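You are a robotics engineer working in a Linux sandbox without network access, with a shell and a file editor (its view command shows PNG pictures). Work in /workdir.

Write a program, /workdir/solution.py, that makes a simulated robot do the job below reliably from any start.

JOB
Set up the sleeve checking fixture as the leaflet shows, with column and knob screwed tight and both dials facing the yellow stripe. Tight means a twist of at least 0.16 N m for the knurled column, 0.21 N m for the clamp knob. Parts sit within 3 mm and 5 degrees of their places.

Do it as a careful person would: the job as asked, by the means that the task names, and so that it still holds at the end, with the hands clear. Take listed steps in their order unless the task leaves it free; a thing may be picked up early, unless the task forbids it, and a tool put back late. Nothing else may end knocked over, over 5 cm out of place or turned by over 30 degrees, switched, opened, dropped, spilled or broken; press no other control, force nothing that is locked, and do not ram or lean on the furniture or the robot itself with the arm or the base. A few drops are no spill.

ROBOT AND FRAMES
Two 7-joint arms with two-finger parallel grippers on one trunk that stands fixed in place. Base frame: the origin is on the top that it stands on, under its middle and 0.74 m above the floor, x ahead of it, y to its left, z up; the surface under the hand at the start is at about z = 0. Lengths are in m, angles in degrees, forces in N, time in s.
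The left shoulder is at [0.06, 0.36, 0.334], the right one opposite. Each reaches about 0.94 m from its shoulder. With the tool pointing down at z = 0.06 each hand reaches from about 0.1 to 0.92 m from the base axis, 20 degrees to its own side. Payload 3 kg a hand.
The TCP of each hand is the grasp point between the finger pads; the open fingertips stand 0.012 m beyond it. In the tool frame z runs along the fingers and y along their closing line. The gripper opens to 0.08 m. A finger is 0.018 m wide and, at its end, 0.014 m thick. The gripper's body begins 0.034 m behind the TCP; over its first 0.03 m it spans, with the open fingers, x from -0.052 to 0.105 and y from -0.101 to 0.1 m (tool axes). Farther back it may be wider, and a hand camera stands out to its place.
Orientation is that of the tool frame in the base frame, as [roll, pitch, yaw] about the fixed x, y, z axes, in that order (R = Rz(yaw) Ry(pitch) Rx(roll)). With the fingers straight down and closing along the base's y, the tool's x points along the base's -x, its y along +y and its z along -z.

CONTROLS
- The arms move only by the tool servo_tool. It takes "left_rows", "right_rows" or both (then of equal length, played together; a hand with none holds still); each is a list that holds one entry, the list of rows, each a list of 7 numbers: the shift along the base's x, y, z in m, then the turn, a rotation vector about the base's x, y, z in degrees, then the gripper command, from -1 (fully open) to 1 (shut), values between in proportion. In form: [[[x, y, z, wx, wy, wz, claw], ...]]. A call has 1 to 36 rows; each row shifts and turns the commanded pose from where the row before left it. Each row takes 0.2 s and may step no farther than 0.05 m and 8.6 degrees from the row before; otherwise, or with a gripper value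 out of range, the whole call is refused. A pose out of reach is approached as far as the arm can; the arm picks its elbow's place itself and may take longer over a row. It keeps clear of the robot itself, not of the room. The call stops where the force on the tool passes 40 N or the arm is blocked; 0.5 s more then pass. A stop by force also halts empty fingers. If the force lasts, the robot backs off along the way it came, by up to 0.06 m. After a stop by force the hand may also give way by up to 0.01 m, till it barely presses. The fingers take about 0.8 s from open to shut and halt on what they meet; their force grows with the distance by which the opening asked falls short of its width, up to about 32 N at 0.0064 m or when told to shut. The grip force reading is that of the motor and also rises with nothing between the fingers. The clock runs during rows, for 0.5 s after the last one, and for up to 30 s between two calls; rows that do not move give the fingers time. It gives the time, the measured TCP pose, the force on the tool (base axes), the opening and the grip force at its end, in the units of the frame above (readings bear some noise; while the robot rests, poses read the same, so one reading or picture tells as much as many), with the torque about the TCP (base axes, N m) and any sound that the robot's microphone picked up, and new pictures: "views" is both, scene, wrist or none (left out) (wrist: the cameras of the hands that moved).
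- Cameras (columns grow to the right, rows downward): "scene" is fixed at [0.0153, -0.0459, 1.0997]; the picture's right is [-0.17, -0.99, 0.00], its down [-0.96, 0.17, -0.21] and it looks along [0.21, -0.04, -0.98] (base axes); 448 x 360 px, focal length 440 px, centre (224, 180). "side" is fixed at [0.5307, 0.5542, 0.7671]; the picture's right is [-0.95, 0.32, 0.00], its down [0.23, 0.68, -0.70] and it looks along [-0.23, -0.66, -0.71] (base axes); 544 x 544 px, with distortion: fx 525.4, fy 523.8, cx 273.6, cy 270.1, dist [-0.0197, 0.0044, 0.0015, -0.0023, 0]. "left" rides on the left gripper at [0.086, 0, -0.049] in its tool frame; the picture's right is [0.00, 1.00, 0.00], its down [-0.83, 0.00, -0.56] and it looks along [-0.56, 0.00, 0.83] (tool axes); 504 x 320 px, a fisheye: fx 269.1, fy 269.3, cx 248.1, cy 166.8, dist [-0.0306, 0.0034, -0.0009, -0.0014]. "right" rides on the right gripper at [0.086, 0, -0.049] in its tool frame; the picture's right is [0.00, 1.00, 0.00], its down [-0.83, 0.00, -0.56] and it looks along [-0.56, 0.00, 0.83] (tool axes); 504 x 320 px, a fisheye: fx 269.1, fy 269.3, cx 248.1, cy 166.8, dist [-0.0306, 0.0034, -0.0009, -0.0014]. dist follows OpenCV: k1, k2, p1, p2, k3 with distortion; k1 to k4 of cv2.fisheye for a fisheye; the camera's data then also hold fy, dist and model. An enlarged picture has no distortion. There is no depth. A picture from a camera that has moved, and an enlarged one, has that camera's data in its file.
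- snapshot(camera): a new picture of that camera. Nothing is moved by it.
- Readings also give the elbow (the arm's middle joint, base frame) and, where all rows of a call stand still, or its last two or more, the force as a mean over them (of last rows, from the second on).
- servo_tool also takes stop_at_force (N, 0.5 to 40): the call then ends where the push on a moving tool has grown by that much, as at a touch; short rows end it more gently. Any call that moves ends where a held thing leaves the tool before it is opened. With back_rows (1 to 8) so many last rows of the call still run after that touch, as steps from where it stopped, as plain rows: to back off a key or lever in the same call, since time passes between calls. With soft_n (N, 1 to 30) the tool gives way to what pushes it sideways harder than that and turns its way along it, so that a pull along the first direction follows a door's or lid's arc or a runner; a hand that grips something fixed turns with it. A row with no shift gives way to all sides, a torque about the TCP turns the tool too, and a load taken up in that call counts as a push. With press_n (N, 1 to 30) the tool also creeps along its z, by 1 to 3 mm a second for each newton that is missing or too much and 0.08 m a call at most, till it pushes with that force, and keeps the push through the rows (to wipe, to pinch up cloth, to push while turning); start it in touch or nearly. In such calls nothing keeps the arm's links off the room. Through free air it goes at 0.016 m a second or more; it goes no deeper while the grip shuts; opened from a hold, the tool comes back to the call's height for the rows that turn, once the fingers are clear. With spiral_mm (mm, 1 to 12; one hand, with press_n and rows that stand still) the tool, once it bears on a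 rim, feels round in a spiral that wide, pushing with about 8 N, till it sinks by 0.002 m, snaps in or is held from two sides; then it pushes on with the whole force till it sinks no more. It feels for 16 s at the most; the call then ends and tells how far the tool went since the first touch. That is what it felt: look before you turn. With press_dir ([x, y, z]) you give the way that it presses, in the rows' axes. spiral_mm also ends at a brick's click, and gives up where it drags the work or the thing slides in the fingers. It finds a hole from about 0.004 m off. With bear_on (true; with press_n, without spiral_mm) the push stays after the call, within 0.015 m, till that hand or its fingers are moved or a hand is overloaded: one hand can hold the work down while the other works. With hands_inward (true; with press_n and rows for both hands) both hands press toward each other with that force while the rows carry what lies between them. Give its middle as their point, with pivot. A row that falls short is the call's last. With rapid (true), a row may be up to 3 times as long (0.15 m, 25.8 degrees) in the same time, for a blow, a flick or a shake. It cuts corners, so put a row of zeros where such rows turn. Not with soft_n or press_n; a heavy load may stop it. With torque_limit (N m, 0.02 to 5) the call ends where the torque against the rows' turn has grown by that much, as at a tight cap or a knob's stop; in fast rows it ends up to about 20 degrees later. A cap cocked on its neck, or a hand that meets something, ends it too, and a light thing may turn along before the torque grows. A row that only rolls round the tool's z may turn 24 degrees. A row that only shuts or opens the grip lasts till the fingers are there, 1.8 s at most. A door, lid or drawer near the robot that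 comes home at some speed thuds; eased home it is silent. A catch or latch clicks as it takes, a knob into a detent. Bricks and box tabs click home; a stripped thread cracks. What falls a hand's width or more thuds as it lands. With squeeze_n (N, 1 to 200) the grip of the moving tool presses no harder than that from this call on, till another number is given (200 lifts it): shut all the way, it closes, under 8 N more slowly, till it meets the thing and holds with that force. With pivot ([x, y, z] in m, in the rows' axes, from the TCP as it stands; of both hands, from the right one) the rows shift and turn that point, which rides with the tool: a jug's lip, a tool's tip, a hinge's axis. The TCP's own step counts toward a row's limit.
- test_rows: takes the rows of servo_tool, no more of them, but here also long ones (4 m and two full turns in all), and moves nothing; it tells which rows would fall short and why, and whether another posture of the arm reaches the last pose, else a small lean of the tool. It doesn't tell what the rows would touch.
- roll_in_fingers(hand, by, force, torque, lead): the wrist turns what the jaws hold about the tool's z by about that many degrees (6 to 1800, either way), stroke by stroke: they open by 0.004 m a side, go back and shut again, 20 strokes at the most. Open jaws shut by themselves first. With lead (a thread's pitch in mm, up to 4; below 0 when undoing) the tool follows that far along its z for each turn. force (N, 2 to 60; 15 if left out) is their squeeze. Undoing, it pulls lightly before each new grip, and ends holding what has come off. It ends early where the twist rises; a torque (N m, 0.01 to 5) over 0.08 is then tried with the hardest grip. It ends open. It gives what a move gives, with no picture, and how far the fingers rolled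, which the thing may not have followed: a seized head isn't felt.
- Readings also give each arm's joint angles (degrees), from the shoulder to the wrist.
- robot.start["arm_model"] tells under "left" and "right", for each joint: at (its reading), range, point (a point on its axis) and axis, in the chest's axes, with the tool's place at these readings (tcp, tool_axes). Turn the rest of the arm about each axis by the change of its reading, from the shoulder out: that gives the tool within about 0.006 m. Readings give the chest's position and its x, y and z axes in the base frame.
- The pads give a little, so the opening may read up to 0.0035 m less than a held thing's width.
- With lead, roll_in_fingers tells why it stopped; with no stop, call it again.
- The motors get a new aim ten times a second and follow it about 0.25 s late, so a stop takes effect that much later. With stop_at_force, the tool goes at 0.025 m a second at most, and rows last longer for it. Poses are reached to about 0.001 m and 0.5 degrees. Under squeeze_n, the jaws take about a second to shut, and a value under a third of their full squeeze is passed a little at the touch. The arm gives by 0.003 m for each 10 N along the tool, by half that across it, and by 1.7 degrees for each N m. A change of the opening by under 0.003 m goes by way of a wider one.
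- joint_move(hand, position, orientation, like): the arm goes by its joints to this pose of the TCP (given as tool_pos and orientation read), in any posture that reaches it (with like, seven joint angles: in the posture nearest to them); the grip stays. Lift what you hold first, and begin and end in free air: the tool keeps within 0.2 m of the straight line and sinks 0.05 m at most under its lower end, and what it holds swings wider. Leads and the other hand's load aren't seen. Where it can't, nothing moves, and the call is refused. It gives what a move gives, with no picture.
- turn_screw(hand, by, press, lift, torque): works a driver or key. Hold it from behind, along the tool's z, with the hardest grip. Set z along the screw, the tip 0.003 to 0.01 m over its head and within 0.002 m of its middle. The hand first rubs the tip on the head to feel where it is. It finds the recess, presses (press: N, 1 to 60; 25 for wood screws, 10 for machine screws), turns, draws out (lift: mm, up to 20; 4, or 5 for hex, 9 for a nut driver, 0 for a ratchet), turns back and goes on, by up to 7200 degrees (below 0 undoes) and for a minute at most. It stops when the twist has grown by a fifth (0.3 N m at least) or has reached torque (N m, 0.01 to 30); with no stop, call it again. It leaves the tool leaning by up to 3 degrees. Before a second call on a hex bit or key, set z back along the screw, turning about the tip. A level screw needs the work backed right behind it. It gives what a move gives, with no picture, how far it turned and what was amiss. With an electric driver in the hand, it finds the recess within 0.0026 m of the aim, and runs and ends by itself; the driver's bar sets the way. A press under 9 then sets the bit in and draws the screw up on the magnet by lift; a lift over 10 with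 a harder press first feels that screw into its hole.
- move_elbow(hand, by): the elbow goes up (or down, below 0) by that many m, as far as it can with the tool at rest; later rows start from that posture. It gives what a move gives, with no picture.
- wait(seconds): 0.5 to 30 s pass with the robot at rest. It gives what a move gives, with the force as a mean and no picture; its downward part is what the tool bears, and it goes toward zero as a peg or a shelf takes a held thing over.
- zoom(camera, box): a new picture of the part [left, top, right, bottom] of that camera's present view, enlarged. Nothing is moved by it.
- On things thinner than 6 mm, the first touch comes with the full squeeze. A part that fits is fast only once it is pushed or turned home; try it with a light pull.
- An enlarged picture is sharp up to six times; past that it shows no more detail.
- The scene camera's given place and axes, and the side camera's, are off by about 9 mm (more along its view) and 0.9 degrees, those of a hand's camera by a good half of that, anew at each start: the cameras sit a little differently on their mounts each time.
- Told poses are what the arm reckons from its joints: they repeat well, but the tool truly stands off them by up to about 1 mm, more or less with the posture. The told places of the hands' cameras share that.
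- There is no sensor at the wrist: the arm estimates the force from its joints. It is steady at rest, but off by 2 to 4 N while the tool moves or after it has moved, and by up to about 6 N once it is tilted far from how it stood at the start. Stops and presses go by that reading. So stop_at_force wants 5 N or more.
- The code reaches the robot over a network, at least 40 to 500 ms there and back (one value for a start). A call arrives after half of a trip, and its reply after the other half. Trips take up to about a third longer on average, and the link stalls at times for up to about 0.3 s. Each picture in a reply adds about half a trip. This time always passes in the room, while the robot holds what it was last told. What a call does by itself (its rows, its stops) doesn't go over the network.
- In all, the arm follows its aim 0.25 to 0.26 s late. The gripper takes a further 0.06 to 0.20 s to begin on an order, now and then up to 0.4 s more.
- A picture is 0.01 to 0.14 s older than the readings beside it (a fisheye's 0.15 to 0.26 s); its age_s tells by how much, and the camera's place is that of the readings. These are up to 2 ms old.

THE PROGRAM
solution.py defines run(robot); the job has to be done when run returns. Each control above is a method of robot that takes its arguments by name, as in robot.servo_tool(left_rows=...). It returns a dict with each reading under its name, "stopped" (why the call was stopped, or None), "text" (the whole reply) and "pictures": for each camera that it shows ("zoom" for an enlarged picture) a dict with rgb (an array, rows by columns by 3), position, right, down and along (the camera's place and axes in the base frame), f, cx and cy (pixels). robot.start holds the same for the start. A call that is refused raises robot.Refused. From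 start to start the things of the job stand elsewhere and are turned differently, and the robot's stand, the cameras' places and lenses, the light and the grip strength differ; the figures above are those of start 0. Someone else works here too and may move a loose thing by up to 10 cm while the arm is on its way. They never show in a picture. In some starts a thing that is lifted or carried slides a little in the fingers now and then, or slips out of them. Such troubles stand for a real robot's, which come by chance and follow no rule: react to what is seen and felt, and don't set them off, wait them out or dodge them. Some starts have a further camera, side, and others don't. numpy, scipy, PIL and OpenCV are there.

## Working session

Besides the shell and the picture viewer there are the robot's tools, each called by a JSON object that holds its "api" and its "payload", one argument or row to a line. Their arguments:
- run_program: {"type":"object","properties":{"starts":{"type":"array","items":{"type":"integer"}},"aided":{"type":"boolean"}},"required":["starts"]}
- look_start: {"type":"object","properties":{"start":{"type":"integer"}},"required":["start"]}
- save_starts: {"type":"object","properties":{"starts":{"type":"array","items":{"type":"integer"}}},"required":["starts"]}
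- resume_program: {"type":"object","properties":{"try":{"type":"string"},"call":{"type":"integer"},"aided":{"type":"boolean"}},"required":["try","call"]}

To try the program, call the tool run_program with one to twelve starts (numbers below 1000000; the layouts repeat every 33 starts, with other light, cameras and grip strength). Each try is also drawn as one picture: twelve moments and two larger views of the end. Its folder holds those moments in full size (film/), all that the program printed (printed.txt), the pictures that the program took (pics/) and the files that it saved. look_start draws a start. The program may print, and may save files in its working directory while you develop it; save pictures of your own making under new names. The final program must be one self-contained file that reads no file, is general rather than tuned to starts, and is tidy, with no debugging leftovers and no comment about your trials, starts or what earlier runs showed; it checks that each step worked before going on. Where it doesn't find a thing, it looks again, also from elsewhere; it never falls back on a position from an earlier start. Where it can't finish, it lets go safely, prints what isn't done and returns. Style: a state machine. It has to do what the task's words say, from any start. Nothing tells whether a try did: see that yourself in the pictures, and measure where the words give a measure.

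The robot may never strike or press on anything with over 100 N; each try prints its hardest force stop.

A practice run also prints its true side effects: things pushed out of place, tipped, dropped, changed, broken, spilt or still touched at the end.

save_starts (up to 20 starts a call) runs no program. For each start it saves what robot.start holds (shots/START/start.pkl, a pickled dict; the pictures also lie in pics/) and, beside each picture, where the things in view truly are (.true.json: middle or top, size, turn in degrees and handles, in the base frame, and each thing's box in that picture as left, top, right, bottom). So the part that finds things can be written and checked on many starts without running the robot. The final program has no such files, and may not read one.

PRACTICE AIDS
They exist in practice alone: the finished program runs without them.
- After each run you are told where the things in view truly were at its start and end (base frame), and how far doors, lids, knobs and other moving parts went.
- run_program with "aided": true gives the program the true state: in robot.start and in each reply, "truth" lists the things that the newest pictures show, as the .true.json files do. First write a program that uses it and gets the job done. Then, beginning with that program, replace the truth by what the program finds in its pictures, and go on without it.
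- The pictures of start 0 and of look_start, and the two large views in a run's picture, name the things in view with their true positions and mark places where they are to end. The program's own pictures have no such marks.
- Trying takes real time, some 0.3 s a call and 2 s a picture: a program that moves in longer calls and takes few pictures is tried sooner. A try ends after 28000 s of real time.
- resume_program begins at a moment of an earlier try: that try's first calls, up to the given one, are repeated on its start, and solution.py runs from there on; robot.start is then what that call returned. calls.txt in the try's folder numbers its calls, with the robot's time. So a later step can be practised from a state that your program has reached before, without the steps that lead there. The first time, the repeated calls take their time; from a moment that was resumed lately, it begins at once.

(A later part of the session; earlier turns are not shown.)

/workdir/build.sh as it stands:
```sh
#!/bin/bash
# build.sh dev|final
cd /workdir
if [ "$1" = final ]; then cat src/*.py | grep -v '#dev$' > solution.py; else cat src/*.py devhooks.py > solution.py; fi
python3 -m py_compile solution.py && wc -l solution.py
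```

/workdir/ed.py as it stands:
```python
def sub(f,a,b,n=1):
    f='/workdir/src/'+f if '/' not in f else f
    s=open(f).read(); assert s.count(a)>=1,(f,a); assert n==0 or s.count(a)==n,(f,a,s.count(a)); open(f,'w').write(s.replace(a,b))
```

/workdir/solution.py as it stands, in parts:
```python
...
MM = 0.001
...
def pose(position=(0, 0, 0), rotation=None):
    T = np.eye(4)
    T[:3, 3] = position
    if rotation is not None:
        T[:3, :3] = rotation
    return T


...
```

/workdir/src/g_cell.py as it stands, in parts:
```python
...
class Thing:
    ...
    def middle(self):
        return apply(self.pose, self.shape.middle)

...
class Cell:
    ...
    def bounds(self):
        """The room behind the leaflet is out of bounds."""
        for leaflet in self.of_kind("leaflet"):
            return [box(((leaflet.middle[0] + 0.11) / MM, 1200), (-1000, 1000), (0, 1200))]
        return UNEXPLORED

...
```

```bash
cd /workdir && cat src/h_find.py; cat dv.py devhooks.py ed.py lg.sh rep.py
```

```text
# ---------------------------------------------------------------- finding the base, the boards and the leaflet

FOOTPRINTS = {"base": ((-58, 50), (-128, 128)), "pin block": ((-92, 92), (-95, 95)),
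              "parts board": ((-122, 122), (-120, 120)), "leaflet": ((-96, 52), (-210, 210))}
MAP_CELL = 6 * MM
MAP_POINTS = np.stack(np.meshgrid(np.arange(-0.1, 0.85, MAP_CELL), np.arange(-0.85, 0.85, MAP_CELL), [0.012],
                                  indexing="ij"), axis=-1)[:, :, 0]


def cover_map(pictures):
    """The table from above: 1 where something covers the wood, -1 where it is bare, 0 where it wasn't seen."""
    covered, seen = np.zeros((2, *MAP_POINTS.shape[:2]), np.float32)
    for picture in pictures:
        shown = picture.shows(MAP_POINTS)
        bare = picture.colours[picture.index(picture.project(MAP_POINTS)[0])] == WOOD
        covered += shown * np.where(bare, -1, 1)
        seen += shown
    return covered / np.maximum(seen, 1)


def table_outline(pictures):
    bare = cv2.morphologyEx((cover_map(pictures) < 0).astype(np.uint8), cv2.MORPH_OPEN, np.ones((4, 4), np.uint8))
    return cv2.convexHull(MAP_POINTS[bare > 0][:, :2].astype(np.float32))


def footprint_guesses(kind, cover, count=8):
    """Level poses at which the thing's footprint is covered and the wood round it is bare."""
    footprint = box(*FOOTPRINTS[kind], (-100, 100))
    ticks = np.arange(-45, 46) * MAP_CELL
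    around = np.stack(np.meshgrid(ticks, ticks, [0], indexing="ij"), axis=-1)[:, :, 0]
    yaws = np.arange(0, 360, 8)
    responses = []
    for yaw in yaws:
        gap = footprint.gap(around @ turn(Z, yaw))
        within, without = (gap < 0) & (gap > -0.03), (gap >= 0) & (gap < 0.015)
        responses.append(cv2.filter2D(cover, -1, (within / within.sum() - without / without.sum()).astype(np.float32),
                                      borderType=cv2.BORDER_CONSTANT))
    best, best_yaw = np.max(responses, axis=0), yaws[np.argmax(responses, axis=0)]
    guesses = []
    for _ in range(count):
        at = np.unravel_index(best.argmax(), best.shape)
        T = pose(MAP_POINTS[at] * [1, 1, 0], turn(Z, best_yaw[at]))
        middle = footprint.pose[:3, 3]
        guesses += [T @ pose(middle, turn(Z, quarter)) @ pose(-middle) for quarter in (0, 90, 180, 270)]
        best[np.linalg.norm(MAP_POINTS - MAP_POINTS[at], axis=-1) < 0.02] = -np.inf
    return np.array(guesses)


def showing(pictures, shape, poses, share=0.15):
    """The pictures that hold a fair part of the shape at any of these poses."""
    points = apply_all(np.array(poses), shape.points[:60])
    return [picture for picture in pictures if picture.inside(picture.project(points)[0]).mean(axis=1).max() > share]


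def find_large(kind, pictures, cell, slack=2.5 * MM):
    """The base, a board or the leaflet, or None."""
    shape = SHAPES[kind]
    cover = cover_map(pictures)
    cover[clearance([solid for thing in cell.things for solid in thing.solids()],
                    MAP_POINTS[..., None, :] * [1, 1, 0.3]) < 8 * MM] = -1
    guesses = footprint_guesses(kind, cover)
    fit = Fit(shape, guesses, showing(pictures, shape, guesses, 0.25), cell.solids(), LEVEL, samples=150)
    fit.refine(12, 6, 3).keep(4, slack)
    if kind == "leaflet":
        guesses = [T @ pose(panels * LEAFLET_PANEL * MM * Y) for T in fit.poses[:2] for panels in range(-2, 3)]
        fit = Fit(shape, guesses, showing(pictures, shape, guesses, 0.1), cell.solids(), LEVEL, samples=150).refine(6)
    fit.refine(3, 1.5, 0.7).keep(1, slack)
    return Thing(kind, fit.poses[0]) if fit.score[0] > 0.3 else None


def sighting_of_base(picture, guess):
    """The picture, points of the base and the pixels at which it shows them, or None."""
    shape = SHAPES["base"]
    offsets = np.arange(-12, 13, 6) * MM
    fit = Fit(shape, [shifted(guess, [x, y, 0]) for x in offsets for y in offsets], [picture], spread=(20, 20, 10, 2, 2, 3))
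    fit.refine(4, 2).keep(3)
    fit.samples = 600
    fit.refine(1, 0.4).keep(1)
    points = MM * np.array([(x, y, BASE_TOP) for x in (-45, 0, 35) for y in (-70, 0, 70)])
    return (picture, points, picture.project(apply(fit.as_seen(0)[0], points))[0]) if fit.score[0] > 0.4 else None


def calibrate(calibrations, groups, base):
    """Finds how the cameras sit and where the base stands, so that all sightings of it agree.

    The sightings of a group were made from one posture and share the arm's error there.
    """
    start = base.pose.copy()
    own_end = 3 + 9 * len(calibrations)
    likely = np.r_[np.full(3, 0.1), np.tile(np.repeat([0.008, 0.012, 0.0005], 3), len(calibrations)),
                   np.tile(np.repeat([0.0005, 0.0015], 3), len(groups))]

    def misfits(values):
        base.pose = start @ nudge(np.r_[values[:2], 0, 0, 0, values[2]])
        for calibration, own in zip(calibrations, values[3:own_end].reshape(-1, 9)):
            calibration.mount_fix, calibration.offset = nudge(own[:6]), own[6:]
        rows = [values / likely]
        for group, error in zip(groups, values[own_end:].reshape(-1, 6)):
            for picture, points, pixels in group:
                found, depth = picture.project(apply(base.pose @ nudge(error), points))
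                rows.append(((found - pixels) * depth[:, None] / picture.f).ravel() / (0.3 * MM))
        return np.concatenate(rows)

    best = least_squares(misfits, 0 * likely, loss="soft_l1", f_scale=2, x_scale=likely).x
    misfits(best)
    log('calibrated', np.abs(misfits(best)[len(likely):]).mean().round(2), (best[3:own_end] * 1e3).round(1).tolist(), (best[own_end:].reshape(-1, 6)[:, :3] * 1e3).round(1).tolist())  #dev


# ---------------------------------------------------------------- finding the loose parts

COUNTS = {"bridge": 1, "spigot": 1, "knob": 1, "sleeve": 1, "column": 1, "pillar": 1, "dial": 2, "bush": 2, "button": 3,
          "washer": 1}
GROUNDS = "base", "pin block", "parts board"
PIN_LENGTHS = {"button": 13, "spigot": 13, "pillar": 13, "bush": 11}
FAINT_FIT, GOOD_FIT, FAIR_FIT, CLEAR_FIT = 0.3, 0.4, 0.48, 0.6


def leanings(*rings):
    """Rotations that lean z by each (degrees, count) ring's angle, in count directions, and keep x level."""
    return np.array([turn(Z, 360 * k / count) @ turn(X, degrees) for degrees, count in rings for k in range(count)])


ANY_WAY = leanings((0, 1), (30, 6), (60, 8), (90, 16), (180, 1))
FACE_UP = turn(Y, 90)

# Patches of colour that betray a part: kind, classes, least and greatest half width in mm, height of their middle
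BLOBS = [("button", [BRASS, GLARE], 3.5, 12, 19), ("bush", [BRASS, GLARE], 3.5, 14, 15), ("spigot", [ORANGE], 6, 26, 24),
         ("knob", [RED], 6, 24, 12), ("column", [DARK], 6, 16, 30), ("column", [DARK, PALE, GLARE], 9, 16, 30),
         ("pillar", [DARK, PALE, GLARE], 5, 12, 42)]

# Round rims that betray a part: kind, radius, the rim's pose on the part, the ways in which it may lean
RIMS = [("sleeve", 28, pose(30 * MM * Z), leanings((0, 1), (30, 6), (80, 12))),
        ("washer", 13, pose(8 * MM * Z), leanings((0, 1), (33, 8))),
        ("column", 13, pose(58 * MM * Z), leanings((0, 1))),
        ("pillar", 10, pose(71 * MM * Z), leanings((0, 1))),
        ("dial", 21.5, pose(DIAL_CENTRE * MM * Z - 9 * MM * X, FACE_UP.T),
         leanings((0, 1), (28, 8), (52, 12), (72, 18), (90, 20)))]


def ground_under(point, cell):
    """The height of the table, board or base under a point."""
    tops = [solid.pose[2, 3] + solid.half[2] for thing in cell.of_kind(*GROUNDS)
            for solid in thing.solids() if solid.gap(np.r_[point[:2], solid.pose[2, 3]]) < 0]
    return max(tops, default=0.0)


def resting(shape, rotations, anchor, picture, pixel, cell):
    """The poses in which the shape, so turned, rests with its anchor point seen at the pixel."""
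    rises = -((shape.skin - anchor) @ rotations[:, 2].T).min(axis=0)
    ground = ground_under(picture.on_level(pixel, np.median(rises) + 0.01), cell)
    return [pose(picture.on_level(pixel, rise + ground) - R @ anchor, R) for R, rise in zip(rotations, rises)]


def peaks(values, apart, least):
    """Pixels of the local maxima of a map, highest first."""
    apart = int(apart) | 1
    tops = np.argwhere((values >= cv2.dilate(values, np.ones((apart, apart), np.uint8))) & (values > least))
    return tops[np.argsort(-values[tuple(tops.T)])][:, ::-1]


def millimetre(picture):
    """About how many pixels a millimetre on the table spans."""
    return MM * picture.f / distance(picture.on_level(picture.size / 2, 0.015), picture.eye)


def blob_sites(picture, classes, least, most):
    scale = millimetre(picture)
    mask = np.isin(picture.colours, classes).astype(np.uint8)
    outlines = cv2.findContours(mask, cv2.RETR_CCOMP, cv2.CHAIN_APPROX_SIMPLE)[0]
    for outline in outlines:
        if cv2.contourArea(outline) < np.pi * (6 * scale) ** 2:
            cv2.drawContours(mask, [outline], -1, 1, cv2.FILLED)
    width = cv2.GaussianBlur(cv2.distanceTransform(np.pad(mask, 1), cv2.DIST_L2, 5)[1:-1, 1:-1], (0, 0), scale) / scale
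    return [(pixel, width[pixel[1], pixel[0]]) for pixel in peaks(width, 12 * scale, least * 0.8)
            if width[pixel[1], pixel[0]] < most]


def rim_sites(picture, radius, height, rotations, free):
    """Pixels at which circles of this radius have their middle, each with the way that it leans."""
    scale = millimetre(picture) / 2
    points = picture.on_level(picture.edges[free], height)
    along = picture.on_level((picture.edges + picture.edge_normals[:, ::-1] * [-1, 1])[free], height) - points
    planes = unit(np.cross(points - picture.eye, along))
    size = picture.size // 2
    votes = np.zeros((len(rotations), size[1], size[0]), np.float32)
    for layer, rotation in zip(votes, rotations):
        inward = radius * MM * unit(planes - np.outer(planes @ rotation[:, 2], rotation[:, 2]))
        pixels = picture.project(np.vstack([points + inward, points - inward]))[0]
        pixels = np.rint(pixels[picture.inside(pixels)] / 2).astype(int)
        np.add.at(layer, (pixels[:, 1], pixels[:, 0]), 1)
        blur = (0.6 + 0.04 * radius) * scale
        layer[:] = cv2.GaussianBlur(layer, (0, 0), blur) * blur ** 2 / (2 * radius * scale)
    best = votes.max(axis=0)
    return [(2 * pixel, rotations[np.argsort(-votes[:, pixel[1], pixel[0]])[:2 + len(rotations) // 3]])
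            for pixel in peaks(best, 1.2 * radius * scale, 0.2)[:5]]


def bridge_guesses(picture, cell):
    count, labels, stats, _ = cv2.connectedComponentsWithStats((picture.colours == BLUE).astype(np.uint8))
    for label in np.flatnonzero(stats[:, cv2.CC_STAT_AREA] > 250 * millimetre(picture) ** 2)[1:]:
        points = picture.on_level(np.argwhere(labels == label)[::7, ::-1], 0.018)
        points = points[picture.shows(points, [solid for thing in cell.of_kind("leaflet") for solid in thing.solids()])]
        if len(points) > 30:
            middle = points.mean(axis=0)
            along = np.linalg.svd(points - middle, full_matrices=False)[2][0]
            reach = (points - middle) @ along
            yield middle, [pose(middle + along * (end - 0.092 * np.sign(end)), axes(Z, np.cross(along, Z)) @ lean)
                           @ pose(-6 * MM * Z) for end in (reach.min(), reach.max())
                           for lean in (np.eye(3), turn(X, 15), turn(X, -15), turn(Y, 25), turn(Y, -25), turn(Y, 90))]


def sites(kind, picture, cell):
    """Places in a picture that may show a part of this kind, each with guesses of its pose."""
    shape = SHAPES[kind]
    taken = cell.fixed + [solid for thing in cell.things if thing.kind not in GROUNDS for solid in thing.solids()]
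    stripe = box(*STRIPE, (0, BASE_TOP)).moved(cell.of_kind("base")[0].pose)
    if kind == "bridge":
        yield from bridge_guesses(picture, cell)
    for block, (owner, x, y, _) in itertools.product(cell.of_kind("pin block"), PIN_BLOCK_HOLES):
        stored = block.pose @ pose(MM * np.array([x, y, PIN_BLOCK_TOP - PIN_LENGTHS.get(kind, 0)]))
        fits = owner == kind or (owner, kind) == ("bush", "button")
        if fits and picture.shows(apply(stored, shape.middle)[None])[0]:
            yield apply(stored, shape.middle), [stored]
    for seat in cell.open_seats(kind):
        if picture.shows(apply(seat.pose, shape.middle)[None])[0] and seat.tries:
            yield apply(seat.pose, shape.middle), [seat.pose, shifted(seat.pose, Z * seat.depth * MM / 2)]
    for _, classes, least, most, height in (blob for blob in BLOBS if blob[0] == kind):
        for pixel, half_width in blob_sites(picture, classes, least, most):
            place = picture.on_level(pixel, BASE_TOP * MM)
            is_stripe = half_width < 6.3 and stripe.gap(place) < 2 * MM
            if cell.on_table(place) and picture.shows(place[None], taken)[0] and not is_stripe:
                yield place, resting(shape, ANY_WAY, height * MM * Z, picture, pixel, cell)
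    for _, radius, rim, rotations in (rim for rim in RIMS if rim[0] == kind):
        height = 0.008 + (0.018 if kind == "dial" else rim[2, 3])
        free = picture.shows(picture.on_level(picture.edges, 0.004), taken) & ~picture.claimed[1:]
        for pixel, leans in rim_sites(picture, radius, height, rotations, free):
            guesses = resting(shape, leans @ rim[:3, :3].T, rim[:3, 3], picture, pixel, cell)
            yield picture.on_level(pixel, height), guesses + [T @ flipped(kind) for T in guesses]


def about_dial(axis, degrees):
    return pose(DIAL_CENTRE * MM * Z, turn(axis, degrees)) @ pose(-DIAL_CENTRE * MM * Z)


def flipped(kind):
    """The turn that puts a part the other way up in the same room."""
    middle = SHAPES[kind].middle
    return about_dial(Z, 180) if kind == "dial" else pose(middle, turn(X, 180)) @ pose(-middle)


def shaken(T, shape, count=16):
    """The pose and some that lie a little off it."""
    about = pose(shape.middle)
    steps = np.random.default_rng(1).normal(size=(count, 6)) * np.repeat([0.7 * MM, 0.06], 3)
    return [T] + [T @ about @ nudge(step) @ inverse(about) for step in steps]


def best_fit(kind, guesses, pictures, blockers, samples=120):
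    """The pose, near one of the guesses, that suits the pictures best, and its score."""
    shape = SHAPES[kind]
    pictures = showing(pictures, shape, guesses)[-4:]
    fit = Fit(shape, guesses, pictures, blockers, samples=60).refine(4, 2).keep(4)
    if kind == "dial" and fit.score[0] > 0.12:
        spins = [T @ about_dial(X, degrees) for T in fit.poses for degrees in range(0, 360, 10)]
        fit = Fit(shape, spins, pictures, blockers, samples=90).refine(2).keep(4)
    if fit.score[0] > 0.22:
        guesses = [*fit.poses[1:], *shaken(fit.poses[0], shape)]
        guesses += [fit.poses[0] @ flipped(kind), *(fit.poses[0] @ pose(k * 6 * MM * X) for k in (-2, -1, 1, 2))]
        fit = Fit(shape, guesses, pictures, blockers, samples=samples).refine(1.5, 0.7).keep(1)
    return fit.poses[0], fit.score[0]


def settled(thing, pictures, cell):
    """A pose that stands flat on what is under it, if the pictures bear that out; else the pose as it is."""
< truncated lines 277-279 >
...[:3, :3] @ up, Z) > 14:
        return T
    rotation = aligning(T[:3, :3] @ up, Z) @ T[:3, :3]
    ground = ground_under(thing.middle, cell)
    height = -((shape.skin - shape.middle) @ rotation[2]).min()
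    levels = {ground, ground - PIN_LENGTHS.get(thing.kind, 0) * MM}
    guesses = [pose(np.r_[thing.middle[:2], level + height] - rotation @ shape.middle, rotation)
               for level in levels if abs(level + height - thing.middle[2]) < 7 * MM and level >= 0]
    if not guesses:
        return T
    pictures, blockers = showing(pictures, shape, guesses)[-4:], cell.solids(but=[thing])
    flat = Fit(shape, guesses, pictures, blockers, LEVEL, samples=200).refine(2, 1, 0.5).keep(1)
    loose = Fit(shape, [T], pictures, blockers, samples=200).refine(1, 0.5).keep(1)
    return flat.poses[0] if flat.score[0] > 0.93 * loose.score[0] - 0.01 else T


def overlaps(thing, cell):
    """Whether the thing would share its room with another thing or the robot."""
    entered = any(np.isfinite(seat.height_of(thing)) for seat in cell.open_seats(thing.kind))
    others = [other for other in cell.of_kind("leaflet", *COUNTS) if other is not thing and not (entered and other.fitted)]
    sunk = clearance([solid for other in others for solid in other.solids()],
                     apply(thing.pose, thing.shape.skin)[:, None]) < -2 * MM
    grounds = cell.fixed + [solid for ground in cell.of_kind(*GROUNDS) for solid in ground.solids()]
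    return (sunk.mean() > 0.06 or clearance(grounds, thing.middle[None]) < -7 * MM
            or any(distance(thing.middle, other.middle) < 7 * MM for other in others))


def candidates(kind, pictures, cell):
    """Things of this kind that the pictures may show, the clearest first."""
    found, tried = [], []
    for picture in pictures:
        for place, guesses in sites(kind, picture, cell):
            if cell.on_table(place) and all(distance(place, other) > (0.004 if score < CLEAR_FIT else 0.012)
                                            for other, score in tried):
                thing = Thing(kind, *best_fit(kind, guesses, pictures, cell.solids()))
                tried.append((place, thing.score))
                if thing.score > FAINT_FIT:
                    found.append(thing)
    return sorted(found, key=lambda thing: -thing.score)
# offline helpers
import glob,json,os,sys,pickle,time
exec(''.join(open(f).read() for f in sorted(glob.glob('/workdir/src/*.py'))))
from mont import mont
log=print
def TRUTH(t): return ''
def CLOCK(j): return ''
def loadpic(f,cal=None,blockers=()):
    c=json.load(open(f[:-3]+'json')); c['rgb']=cv2.imread(f)[...,::-1].copy()
    if cal is None: cal=Calibration()
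    if isinstance(cal,np.ndarray): cal=Calibration(cal)
    return Picture(c,cal,blockers)
def overlay(pic,items,scale=1.0,edges=False,blockers=(),text=None):
    im=cv2.resize(pic.rgb[...,::-1].copy(),None,fx=scale,fy=scale,interpolation=cv2.INTER_CUBIC)
    if edges:
        for u,cl in zip(pic.edges,pic.claimed[1:]):
            x,y=np.rint((u+0.5)*scale-0.5).astype(int)
            if 0<=x<im.shape[1] and 0<=y<im.shape[0]: im[y,x]=(0,0,255) if cl else (255,255,0)
    for shape,T in items:
        f=Fit(shape,[T],[pic],blockers); p,d,w=f.edges_in(0,5000); W,away,_,_=f.match(0,p,d); u=pic.project(W)[0][0]
        for ui,wi,ri in zip(u,w[0],away[0]):
            x,y=np.rint((ui+0.5)*scale-0.5).astype(int)
            if wi>0: cv2.rectangle(im,(x,y),(x+(scale>1.4),y+(scale>1.4)),(0,255,0) if ri<0.3*MM+f.pixel_size(0)[0,0] else (255,0,255),-1)
    if text: cv2.putText(im,text,(3,32),0,0.5,(0,255,255),1)
    return im
PAL=np.array([(60,110,160),(200,200,200),(40,40,40),(0,220,220),(0,120,255),(0,0,200),(255,60,0),(0,200,0),(255,0,255)],np.uint8)
class Stub:
    def __init__(s,k): s.start=pickle.load(open(f'/workdir/shots/{k%33}/start.pkl','rb'))
def loadrun(d,n=None,usefix=True):
    """cell and pictures of a run that had devhooks"""
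    k=int(d.split('start')[1]); c=Cell(Stub(k)); L=pickle.load(open(d+'/piclog.pkl','rb')); fs=sorted(glob.glob(d+'/pics/*zoom.png'),key=lambda f:int(os.path.basename(f).split('_')[0])); pics=[]
    H={h.name:h for h in c.hands}
    for i,(f,l) in enumerate(zip(fs,L)):
        if usefix: H[l['hand']].calibration.mount_fix=l['fix']; H[l['hand']].calibration.offset=l.get('offset',np.zeros(3))
        if n is not None and (i>=n if isinstance(n,int) else i not in n): continue
        c.hands[0].readings.update(l['readings']); p=loadpic(f,H[l['hand']].calibration,[s for h in c.hands for s in h.solids()]); p.hand=l['hand']; p.n=i; p.target=l['target']; p.tool=H[l['hand']].tool; pics.append(p)
    for h in c.hands:
        own=[loadpic0(f) for f,l in zip(fs[:21],L) if l['hand']==h.name]
        if own: h.calibration.learn_wood(own)
    return c,pics
class loadpic0:
    def __init__(s,f): s.rgb=cv2.imread(f)[...,::-1]
NAMES={'rest button':'button','centring spigot':'spigot','guide pillar':'pillar','master sleeve':'sleeve','gauge bridge':'bridge','thick washer':'washer','stem bush':'bush','dial gauge':'dial','knurled column':'column','clamp knob':'knob','fixture leaflet':'leaflet','gauge parts board':'parts board','pin block':'pin block'}
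def truth(k):
    S={}
    for f in glob.glob(f'/workdir/shots/{k%33}/pics/*.true.json'):
        for t in json.load(open(f))['things']: S[(t['name'],tuple(t['centre']))]=dict(t,kind=NAMES[t['name']])
    return list(S.values())

def tilt(t): return angle(t.pose[:3,2],Z)
def report(c,k):
    tr=truth(k); bad=0
    for t in tr:
        if t['kind'] not in COUNTS: continue
        m=[(distance(x.middle,t['centre']),x) for x in c.of_kind(t['kind'])]
        d,x=min(m,key=lambda v:v[0]) if m else (9,None)
        if d>0.004 or abs(tilt(x)-t['tilt'])>6 and abs(180-tilt(x)-t['tilt'])>6 or (tilt(x)>150 and t['kind'] not in('bridge','washer')): print('   ',t['kind'],t['centre'],t['tilt'],'MISSING' if d>0.03 else f'err {((x.middle-t["centre"])*1e3).round(1)} tilt {tilt(x):.0f}')
    for x in c.things:
        if x.kind in COUNTS and not any(t['kind']==x.kind and distance(x.middle,t['centre'])<0.03 for t in tr): print('    FALSE',x.kind,x.middle.round(3),round(x.score,2))

def state(d,n=-1):
    """job with the things as believed at picture n of a run"""
    k=int(d.split('start')[1]); L=pickle.load(open(d+'/piclog.pkl','rb')); l=L[n]; j=Job(Stub(k)); c=j.cell; c.outline=l['outline']
    c.things=[Thing(a,b.copy(),fitted=f) for a,b,f,h in l['things']]; j.base=c.of_kind('base')[0]; c.seats=seats_on(j.base)
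    for h in c.hands: h.readings[h.name+'_joint angles']=np.degrees(c.parking[h])
    return j,c

def show(d,ns,kind,T,out='/workdir/tmp/o.png',scale=1.0,refine=True,cols=True):
    c,pics=loadrun(d,ns); j,cc=state(d,ns[0]); bl=[s for t in cc.things if distance(t.middle,apply(T,SHAPES[kind].middle))>0.012 for s in t.solids()]
    for p in pics: cc.explain(p)
    f=Fit(SHAPES[kind],shaken(T,SHAPES[kind]),pics,bl,samples=300)
    if refine: f.refine(2,1,.5)
    f.keep(1); print(kind,'edge',f.edge_scores(),'colour',f.colour_scores().round(2),f.middles(f.poses)[0].round(4),'tilt',round(angle(f.poses[0][:3,2],Z)))
    ims=[overlay(p,[(SHAPES[kind],f.as_seen(k)[0])],scale,edges=not cols,blockers=bl) for k,p in enumerate(pics)]
    rows=[np.hstack(ims)]+([np.hstack([cv2.resize(PAL[p.colours],None,fx=scale,fy=scale,interpolation=0) for p in pics])] if cols else [])
    cv2.imwrite(out,np.vstack(rows)); return f,pics

def surveyed(d):
    k=int(d.split('start')[1]); things,outline=pickle.load(open(d+'/things.pkl','rb')); j=Job(Stub(k)); c=j.cell; c.outline=outline
    c.things=[Thing(a,b) for a,b in things]; j.base=c.of_kind('base')[0]; c.seats=seats_on(j.base)
    for h in c.hands: h.readings[h.name+'_joint angles']=np.degrees(c.parking[h])
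    return j,c

def calibrated(d,ns):
    """pictures with the final calibration, and the surveyed cell"""
    cc,pics=loadrun(d,ns); L=pickle.load(open(d+'/piclog.pkl','rb'))
    for h in cc.hands:
        l=[l for l in L if l['hand']==h.name][-1]; h.calibration.mount_fix=l['fix']; h.calibration.offset=l['offset']
    j,c=surveyed(d)
    for p in pics: c.explain(p)
    return c,pics
def crop(p,P,r,size=250,items=(),edges=False,colours=False,blockers=()):
    im=cv2.resize(PAL[p.colours],None,fx=2,fy=2,interpolation=0) if colours else overlay(p,items,2.0,edges=edges,blockers=blockers)
    u=p.project(np.array(P))[0]*2; s=p.f*2/distance(p.eye,P)*r; h=size/2
    im=cv2.warpAffine(im,np.array([[h/s,0,h-u[0]*h/s],[0,h/s,h-u[1]*h/s]]),(size,size),flags=cv2.INTER_CUBIC); cv2.putText(im,str(p.n),(3,15),0,0.5,(0,255,255),1); return im
def grid(ims,n,out='/workdir/tmp/o.png'):
    ims=ims+[ims[0]*0]*(-len(ims)%n); cv2.imwrite(out,np.vstack([np.hstack(ims[i:i+n]) for i in range(0,len(ims),n)]))
def seeing(pics,P): return [p for p in pics if p.inside(p.project(np.array(P))[0],10)]

def topview(c,P,r=0.16,size=330,extra=(),text=''):
    t=np.linspace(r,-r,size); G=np.stack(np.meshgrid(P[0]+t,P[1]+t,indexing='ij'),-1); im=np.zeros((size,size,3),np.uint8)+np.uint8([60,110,160]); H=np.zeros((size,size))
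    def px(W): return np.column_stack([(r-(W[:,1]-P[1]))/(2*r)*size,(r-(W[:,0]-P[0]))/(2*r)*size]).astype(np.int32)
    items=[(s,(200,200,200)) for s in c.fixed[1:]]+[(s,{'base':(60,60,60),'leaflet':(200,230,230),'pin block':(170,170,170),'parts board':(150,150,150)}.get(x.kind,(0,160,0) if x.fitted else (0,220,255))) for x in c.things for s in x.solids()]
    for s,col in sorted(items,key=lambda v:v[0].skin(1)[:,2].max()):
        W=s.skin(max(s.half.max()/6,0.003)); W=W[W[:,2]>-0.002]
        if len(W)>2: h=cv2.convexHull(px(W)); cv2.fillPoly(im,[h],col); cv2.polylines(im,[h],True,(0,0,0))
    for s in extra: cv2.polylines(im,[cv2.convexHull(px(s.skin(0.01)))],True,(255,0,255))
    cv2.circle(im,(size//2,size//2),3,(0,0,255),-1); cv2.putText(im,text,(3,15),0,0.5,(255,0,0),2); return im
def built(j,c,upto):
    """fills the seats before the first one of this kind with the nearest parts"""
    for s in c.seats:
        if s.kind==upto: break
        m=[t for t in c.loose_parts() if t.kind==s.kind]
        t=m[0] if m else Thing(s.kind,s.pose)
        if not m: c.things.append(t)
        t.pose=s.pose; t.fitted=True; s.filled_by=t
def why(c,t):
    src=taking_site(c,t); room=[f for f in GRIPS[t.kind] if src.has_room(f).any()]
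    reach=[(f,h) for f in room for h in c.hands if np.isfinite(src.reach(h,f,c.obstacles(h,but=[t]))).any()]
    ok=sorted({(round(f[0].width*1e3),f[0].tilt,h.name[0]) for f,h in reach if any(np.isfinite(src.best_way(g,src.reach(h,f,None))[0]) for g in f)})
    return f"room {sorted({(round(f[0].width*1e3),f[0].tilt) for f in room})} reach {len(reach)} ok {ok}"
import builtins,pickle,time
_LOG=open('log.txt','w')
def log(*a): builtins.print(*a,file=_LOG,flush=True)
PICLOG=[]; _T0=time.time(); _TR={}
NAMES={'rest button':'button','centring spigot':'spigot','guide pillar':'pillar','master sleeve':'sleeve','gauge bridge':'bridge','thick washer':'washer','stem bush':'bush','dial gauge':'dial','knurled column':'column','clamp knob':'knob'}
def CLOCK(job): return f"t={job.cell.hands[0].readings.get('time_s',0):.0f} real={time.time()-_T0:.0f} cpu={time.process_time():.0f}"
def TRUTH(thing):
    m=[(distance(t['centre'],thing.middle),t) for t in _TR.get('t',[]) if NAMES.get(t['name'])==thing.kind]
    if not m: return ''
    t=min(m,key=lambda v:v[0])[1]
    return f"| truth err {((thing.middle-t['centre'])*1e3).round(1)} tilt {t['tilt']} yaw {t['yaw']}"
_cp=Cell.picture
def _picture(s,hand,target,radius):
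    p=_cp(s,hand,target,radius)
    PICLOG.append(dict(hand=hand.name,target=target,readings={k:v for k,v in hand.readings.items() if k.startswith(('left_','right_'))},fix=hand.calibration.mount_fix.copy(),offset=hand.calibration.offset.copy(),
        things=[(t.kind,t.pose.copy(),t.fitted,t is hand.held) for t in s.things],hold=hand.hold,outline=s.outline,truth=_TR.get('t')))
    p.n=len(PICLOG)-1
    pickle.dump(PICLOG,open('piclog.pkl','wb')); return p
Cell.picture=_picture
_run=run
def run(robot):
    z=robot.zoom
    class R:
        def __getattr__(s,n): return getattr(robot,n)
        def zoom(s,**k):
            r=z(**k)
            if r.get('truth'): _TR['t']=r['truth'] if isinstance(r['truth'],list) else r['truth'].get('things',[])
            return r
    try: _run(R())
    except Exception:
        import traceback; log(traceback.format_exc()); raise
    log('END',round(time.time()-_T0))
_call=Hand.call
_TRACE=open('trace.txt','w')
def _c(s,control,**a):
    rows=a.get(s.name+'_rows')
    d={k:v for k,v in a.items() if not k.endswith('_rows') and k not in('like','hand')}
    if rows: d['sum']=(np.sum(rows[0],axis=0)[:6]*[1e3,1e3,1e3,1,1,1]).round(1).tolist(); d['n']=len(rows[0]); d['claw']=round(rows[0][-1][6],2)
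    if 'position' in d: d['position']=np.round(d['position'],3).tolist(); d['orientation']=np.round(d['orientation']).tolist()
    try: r=_call(s,control,**a)
    except Exception as e:
        builtins.print(s.name,control,d,'EXC',e,file=_TRACE,flush=True); log('      exc',s.name,control,str(e)[:150]); raise
    builtins.print(r['time_s'],s.name,control,d,'->',np.round(s.reading('tool_pos'),4).tolist(),s.reading('orientation'),'F',s.reading('wrist_force'),s.reading('wrist_torque'),'gap',s.opening,'q',s.reading('joint angles'),r['stopped'] or '',file=_TRACE,flush=True)
    if r['stopped'] and a.get('stop_at_force',99)>9: log('      stop',r['time_s'],control,d,r['stopped'][:200])
    return r
Hand.call=_c
def EXTRA(r): return {k:v for k,v in r.items() if not k.startswith(('left_','right_','chest','time_s','text','stopped','pictures','truth'))}
_sv=Job.survey
def _survey(s):
    r=_sv(s); pickle.dump(([(t.kind,t.pose) for t in s.cell.things],s.cell.outline),open('things.pkl','wb')); return r
Job.survey=_survey
def sub(f,a,b,n=1):
    f='/workdir/src/'+f if '/' not in f else f
    s=open(f).read(); assert s.count(a)>=1,(f,a); assert n==0 or s.count(a)==n,(f,a,s.count(a)); open(f,'w').write(s.replace(a,b))
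#!/bin/bash
# lg.sh run [from-pattern] : compact log
sed -n "/${2:-SURVEY}/,\$p" runs/$1/log.txt | grep -v "^CHOOSE\|^PLAN\|^CARRY\|^CHECK\|^INSERT\|^EXAMINE\|^RECOVER\|shift base\|      stop.*\(spiral\|roll_in\)" | sed -e 's/ real=.*//; s/truth err//; s/\[ */[/g; s/  */ /g' | cut -c1-${3:-170}
from dv import *
for d in sorted(glob.glob(f'runs/{sys.argv[1]}_start*'),key=lambda d:int(d.split('start')[1])):
    k=int(d.split('start')[1]); txt=open(d+'/log.txt').read()
    print(d,[l for l in txt.split('\n') if l.startswith(('sightings','END'))],'exc',txt.count(' exc '),'exam',txt.count('  examine'))
    if not os.path.exists(d+'/things.pkl'): continue
    j,c=surveyed(d); report(c,k)
    for t in truth(k):
        if t['kind'] in('leaflet','pin block','parts board'):
            m=c.of_kind(t['kind'])
            if not m or distance(m[0].pose[:2,3],t['centre'][:2])>0.004: print('    LARGE',t['kind'],t['centre'],m and m[0].pose[:2,3].round(3))
```

```bash
cd /workdir && python3 - <<'E'
from ed import sub
sub('g_cell.py',"(leaflet.middle[0] + 0.11) / MM","(leaflet.pose[0, 3] + 0.105) / MM")
E
./build.sh dev && echo "Job.choose=lambda s: State.DONE" >> solution.py && tail -3 solution.py
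```

```text
2443 solution.py
    r=_sv(s); pickle.dump(([(t.kind,t.pose) for t in s.cell.things],s.cell.outline),open('things.pkl','wb')); return r
Job.survey=_survey
Job.choose=lambda s: State.DONE
```

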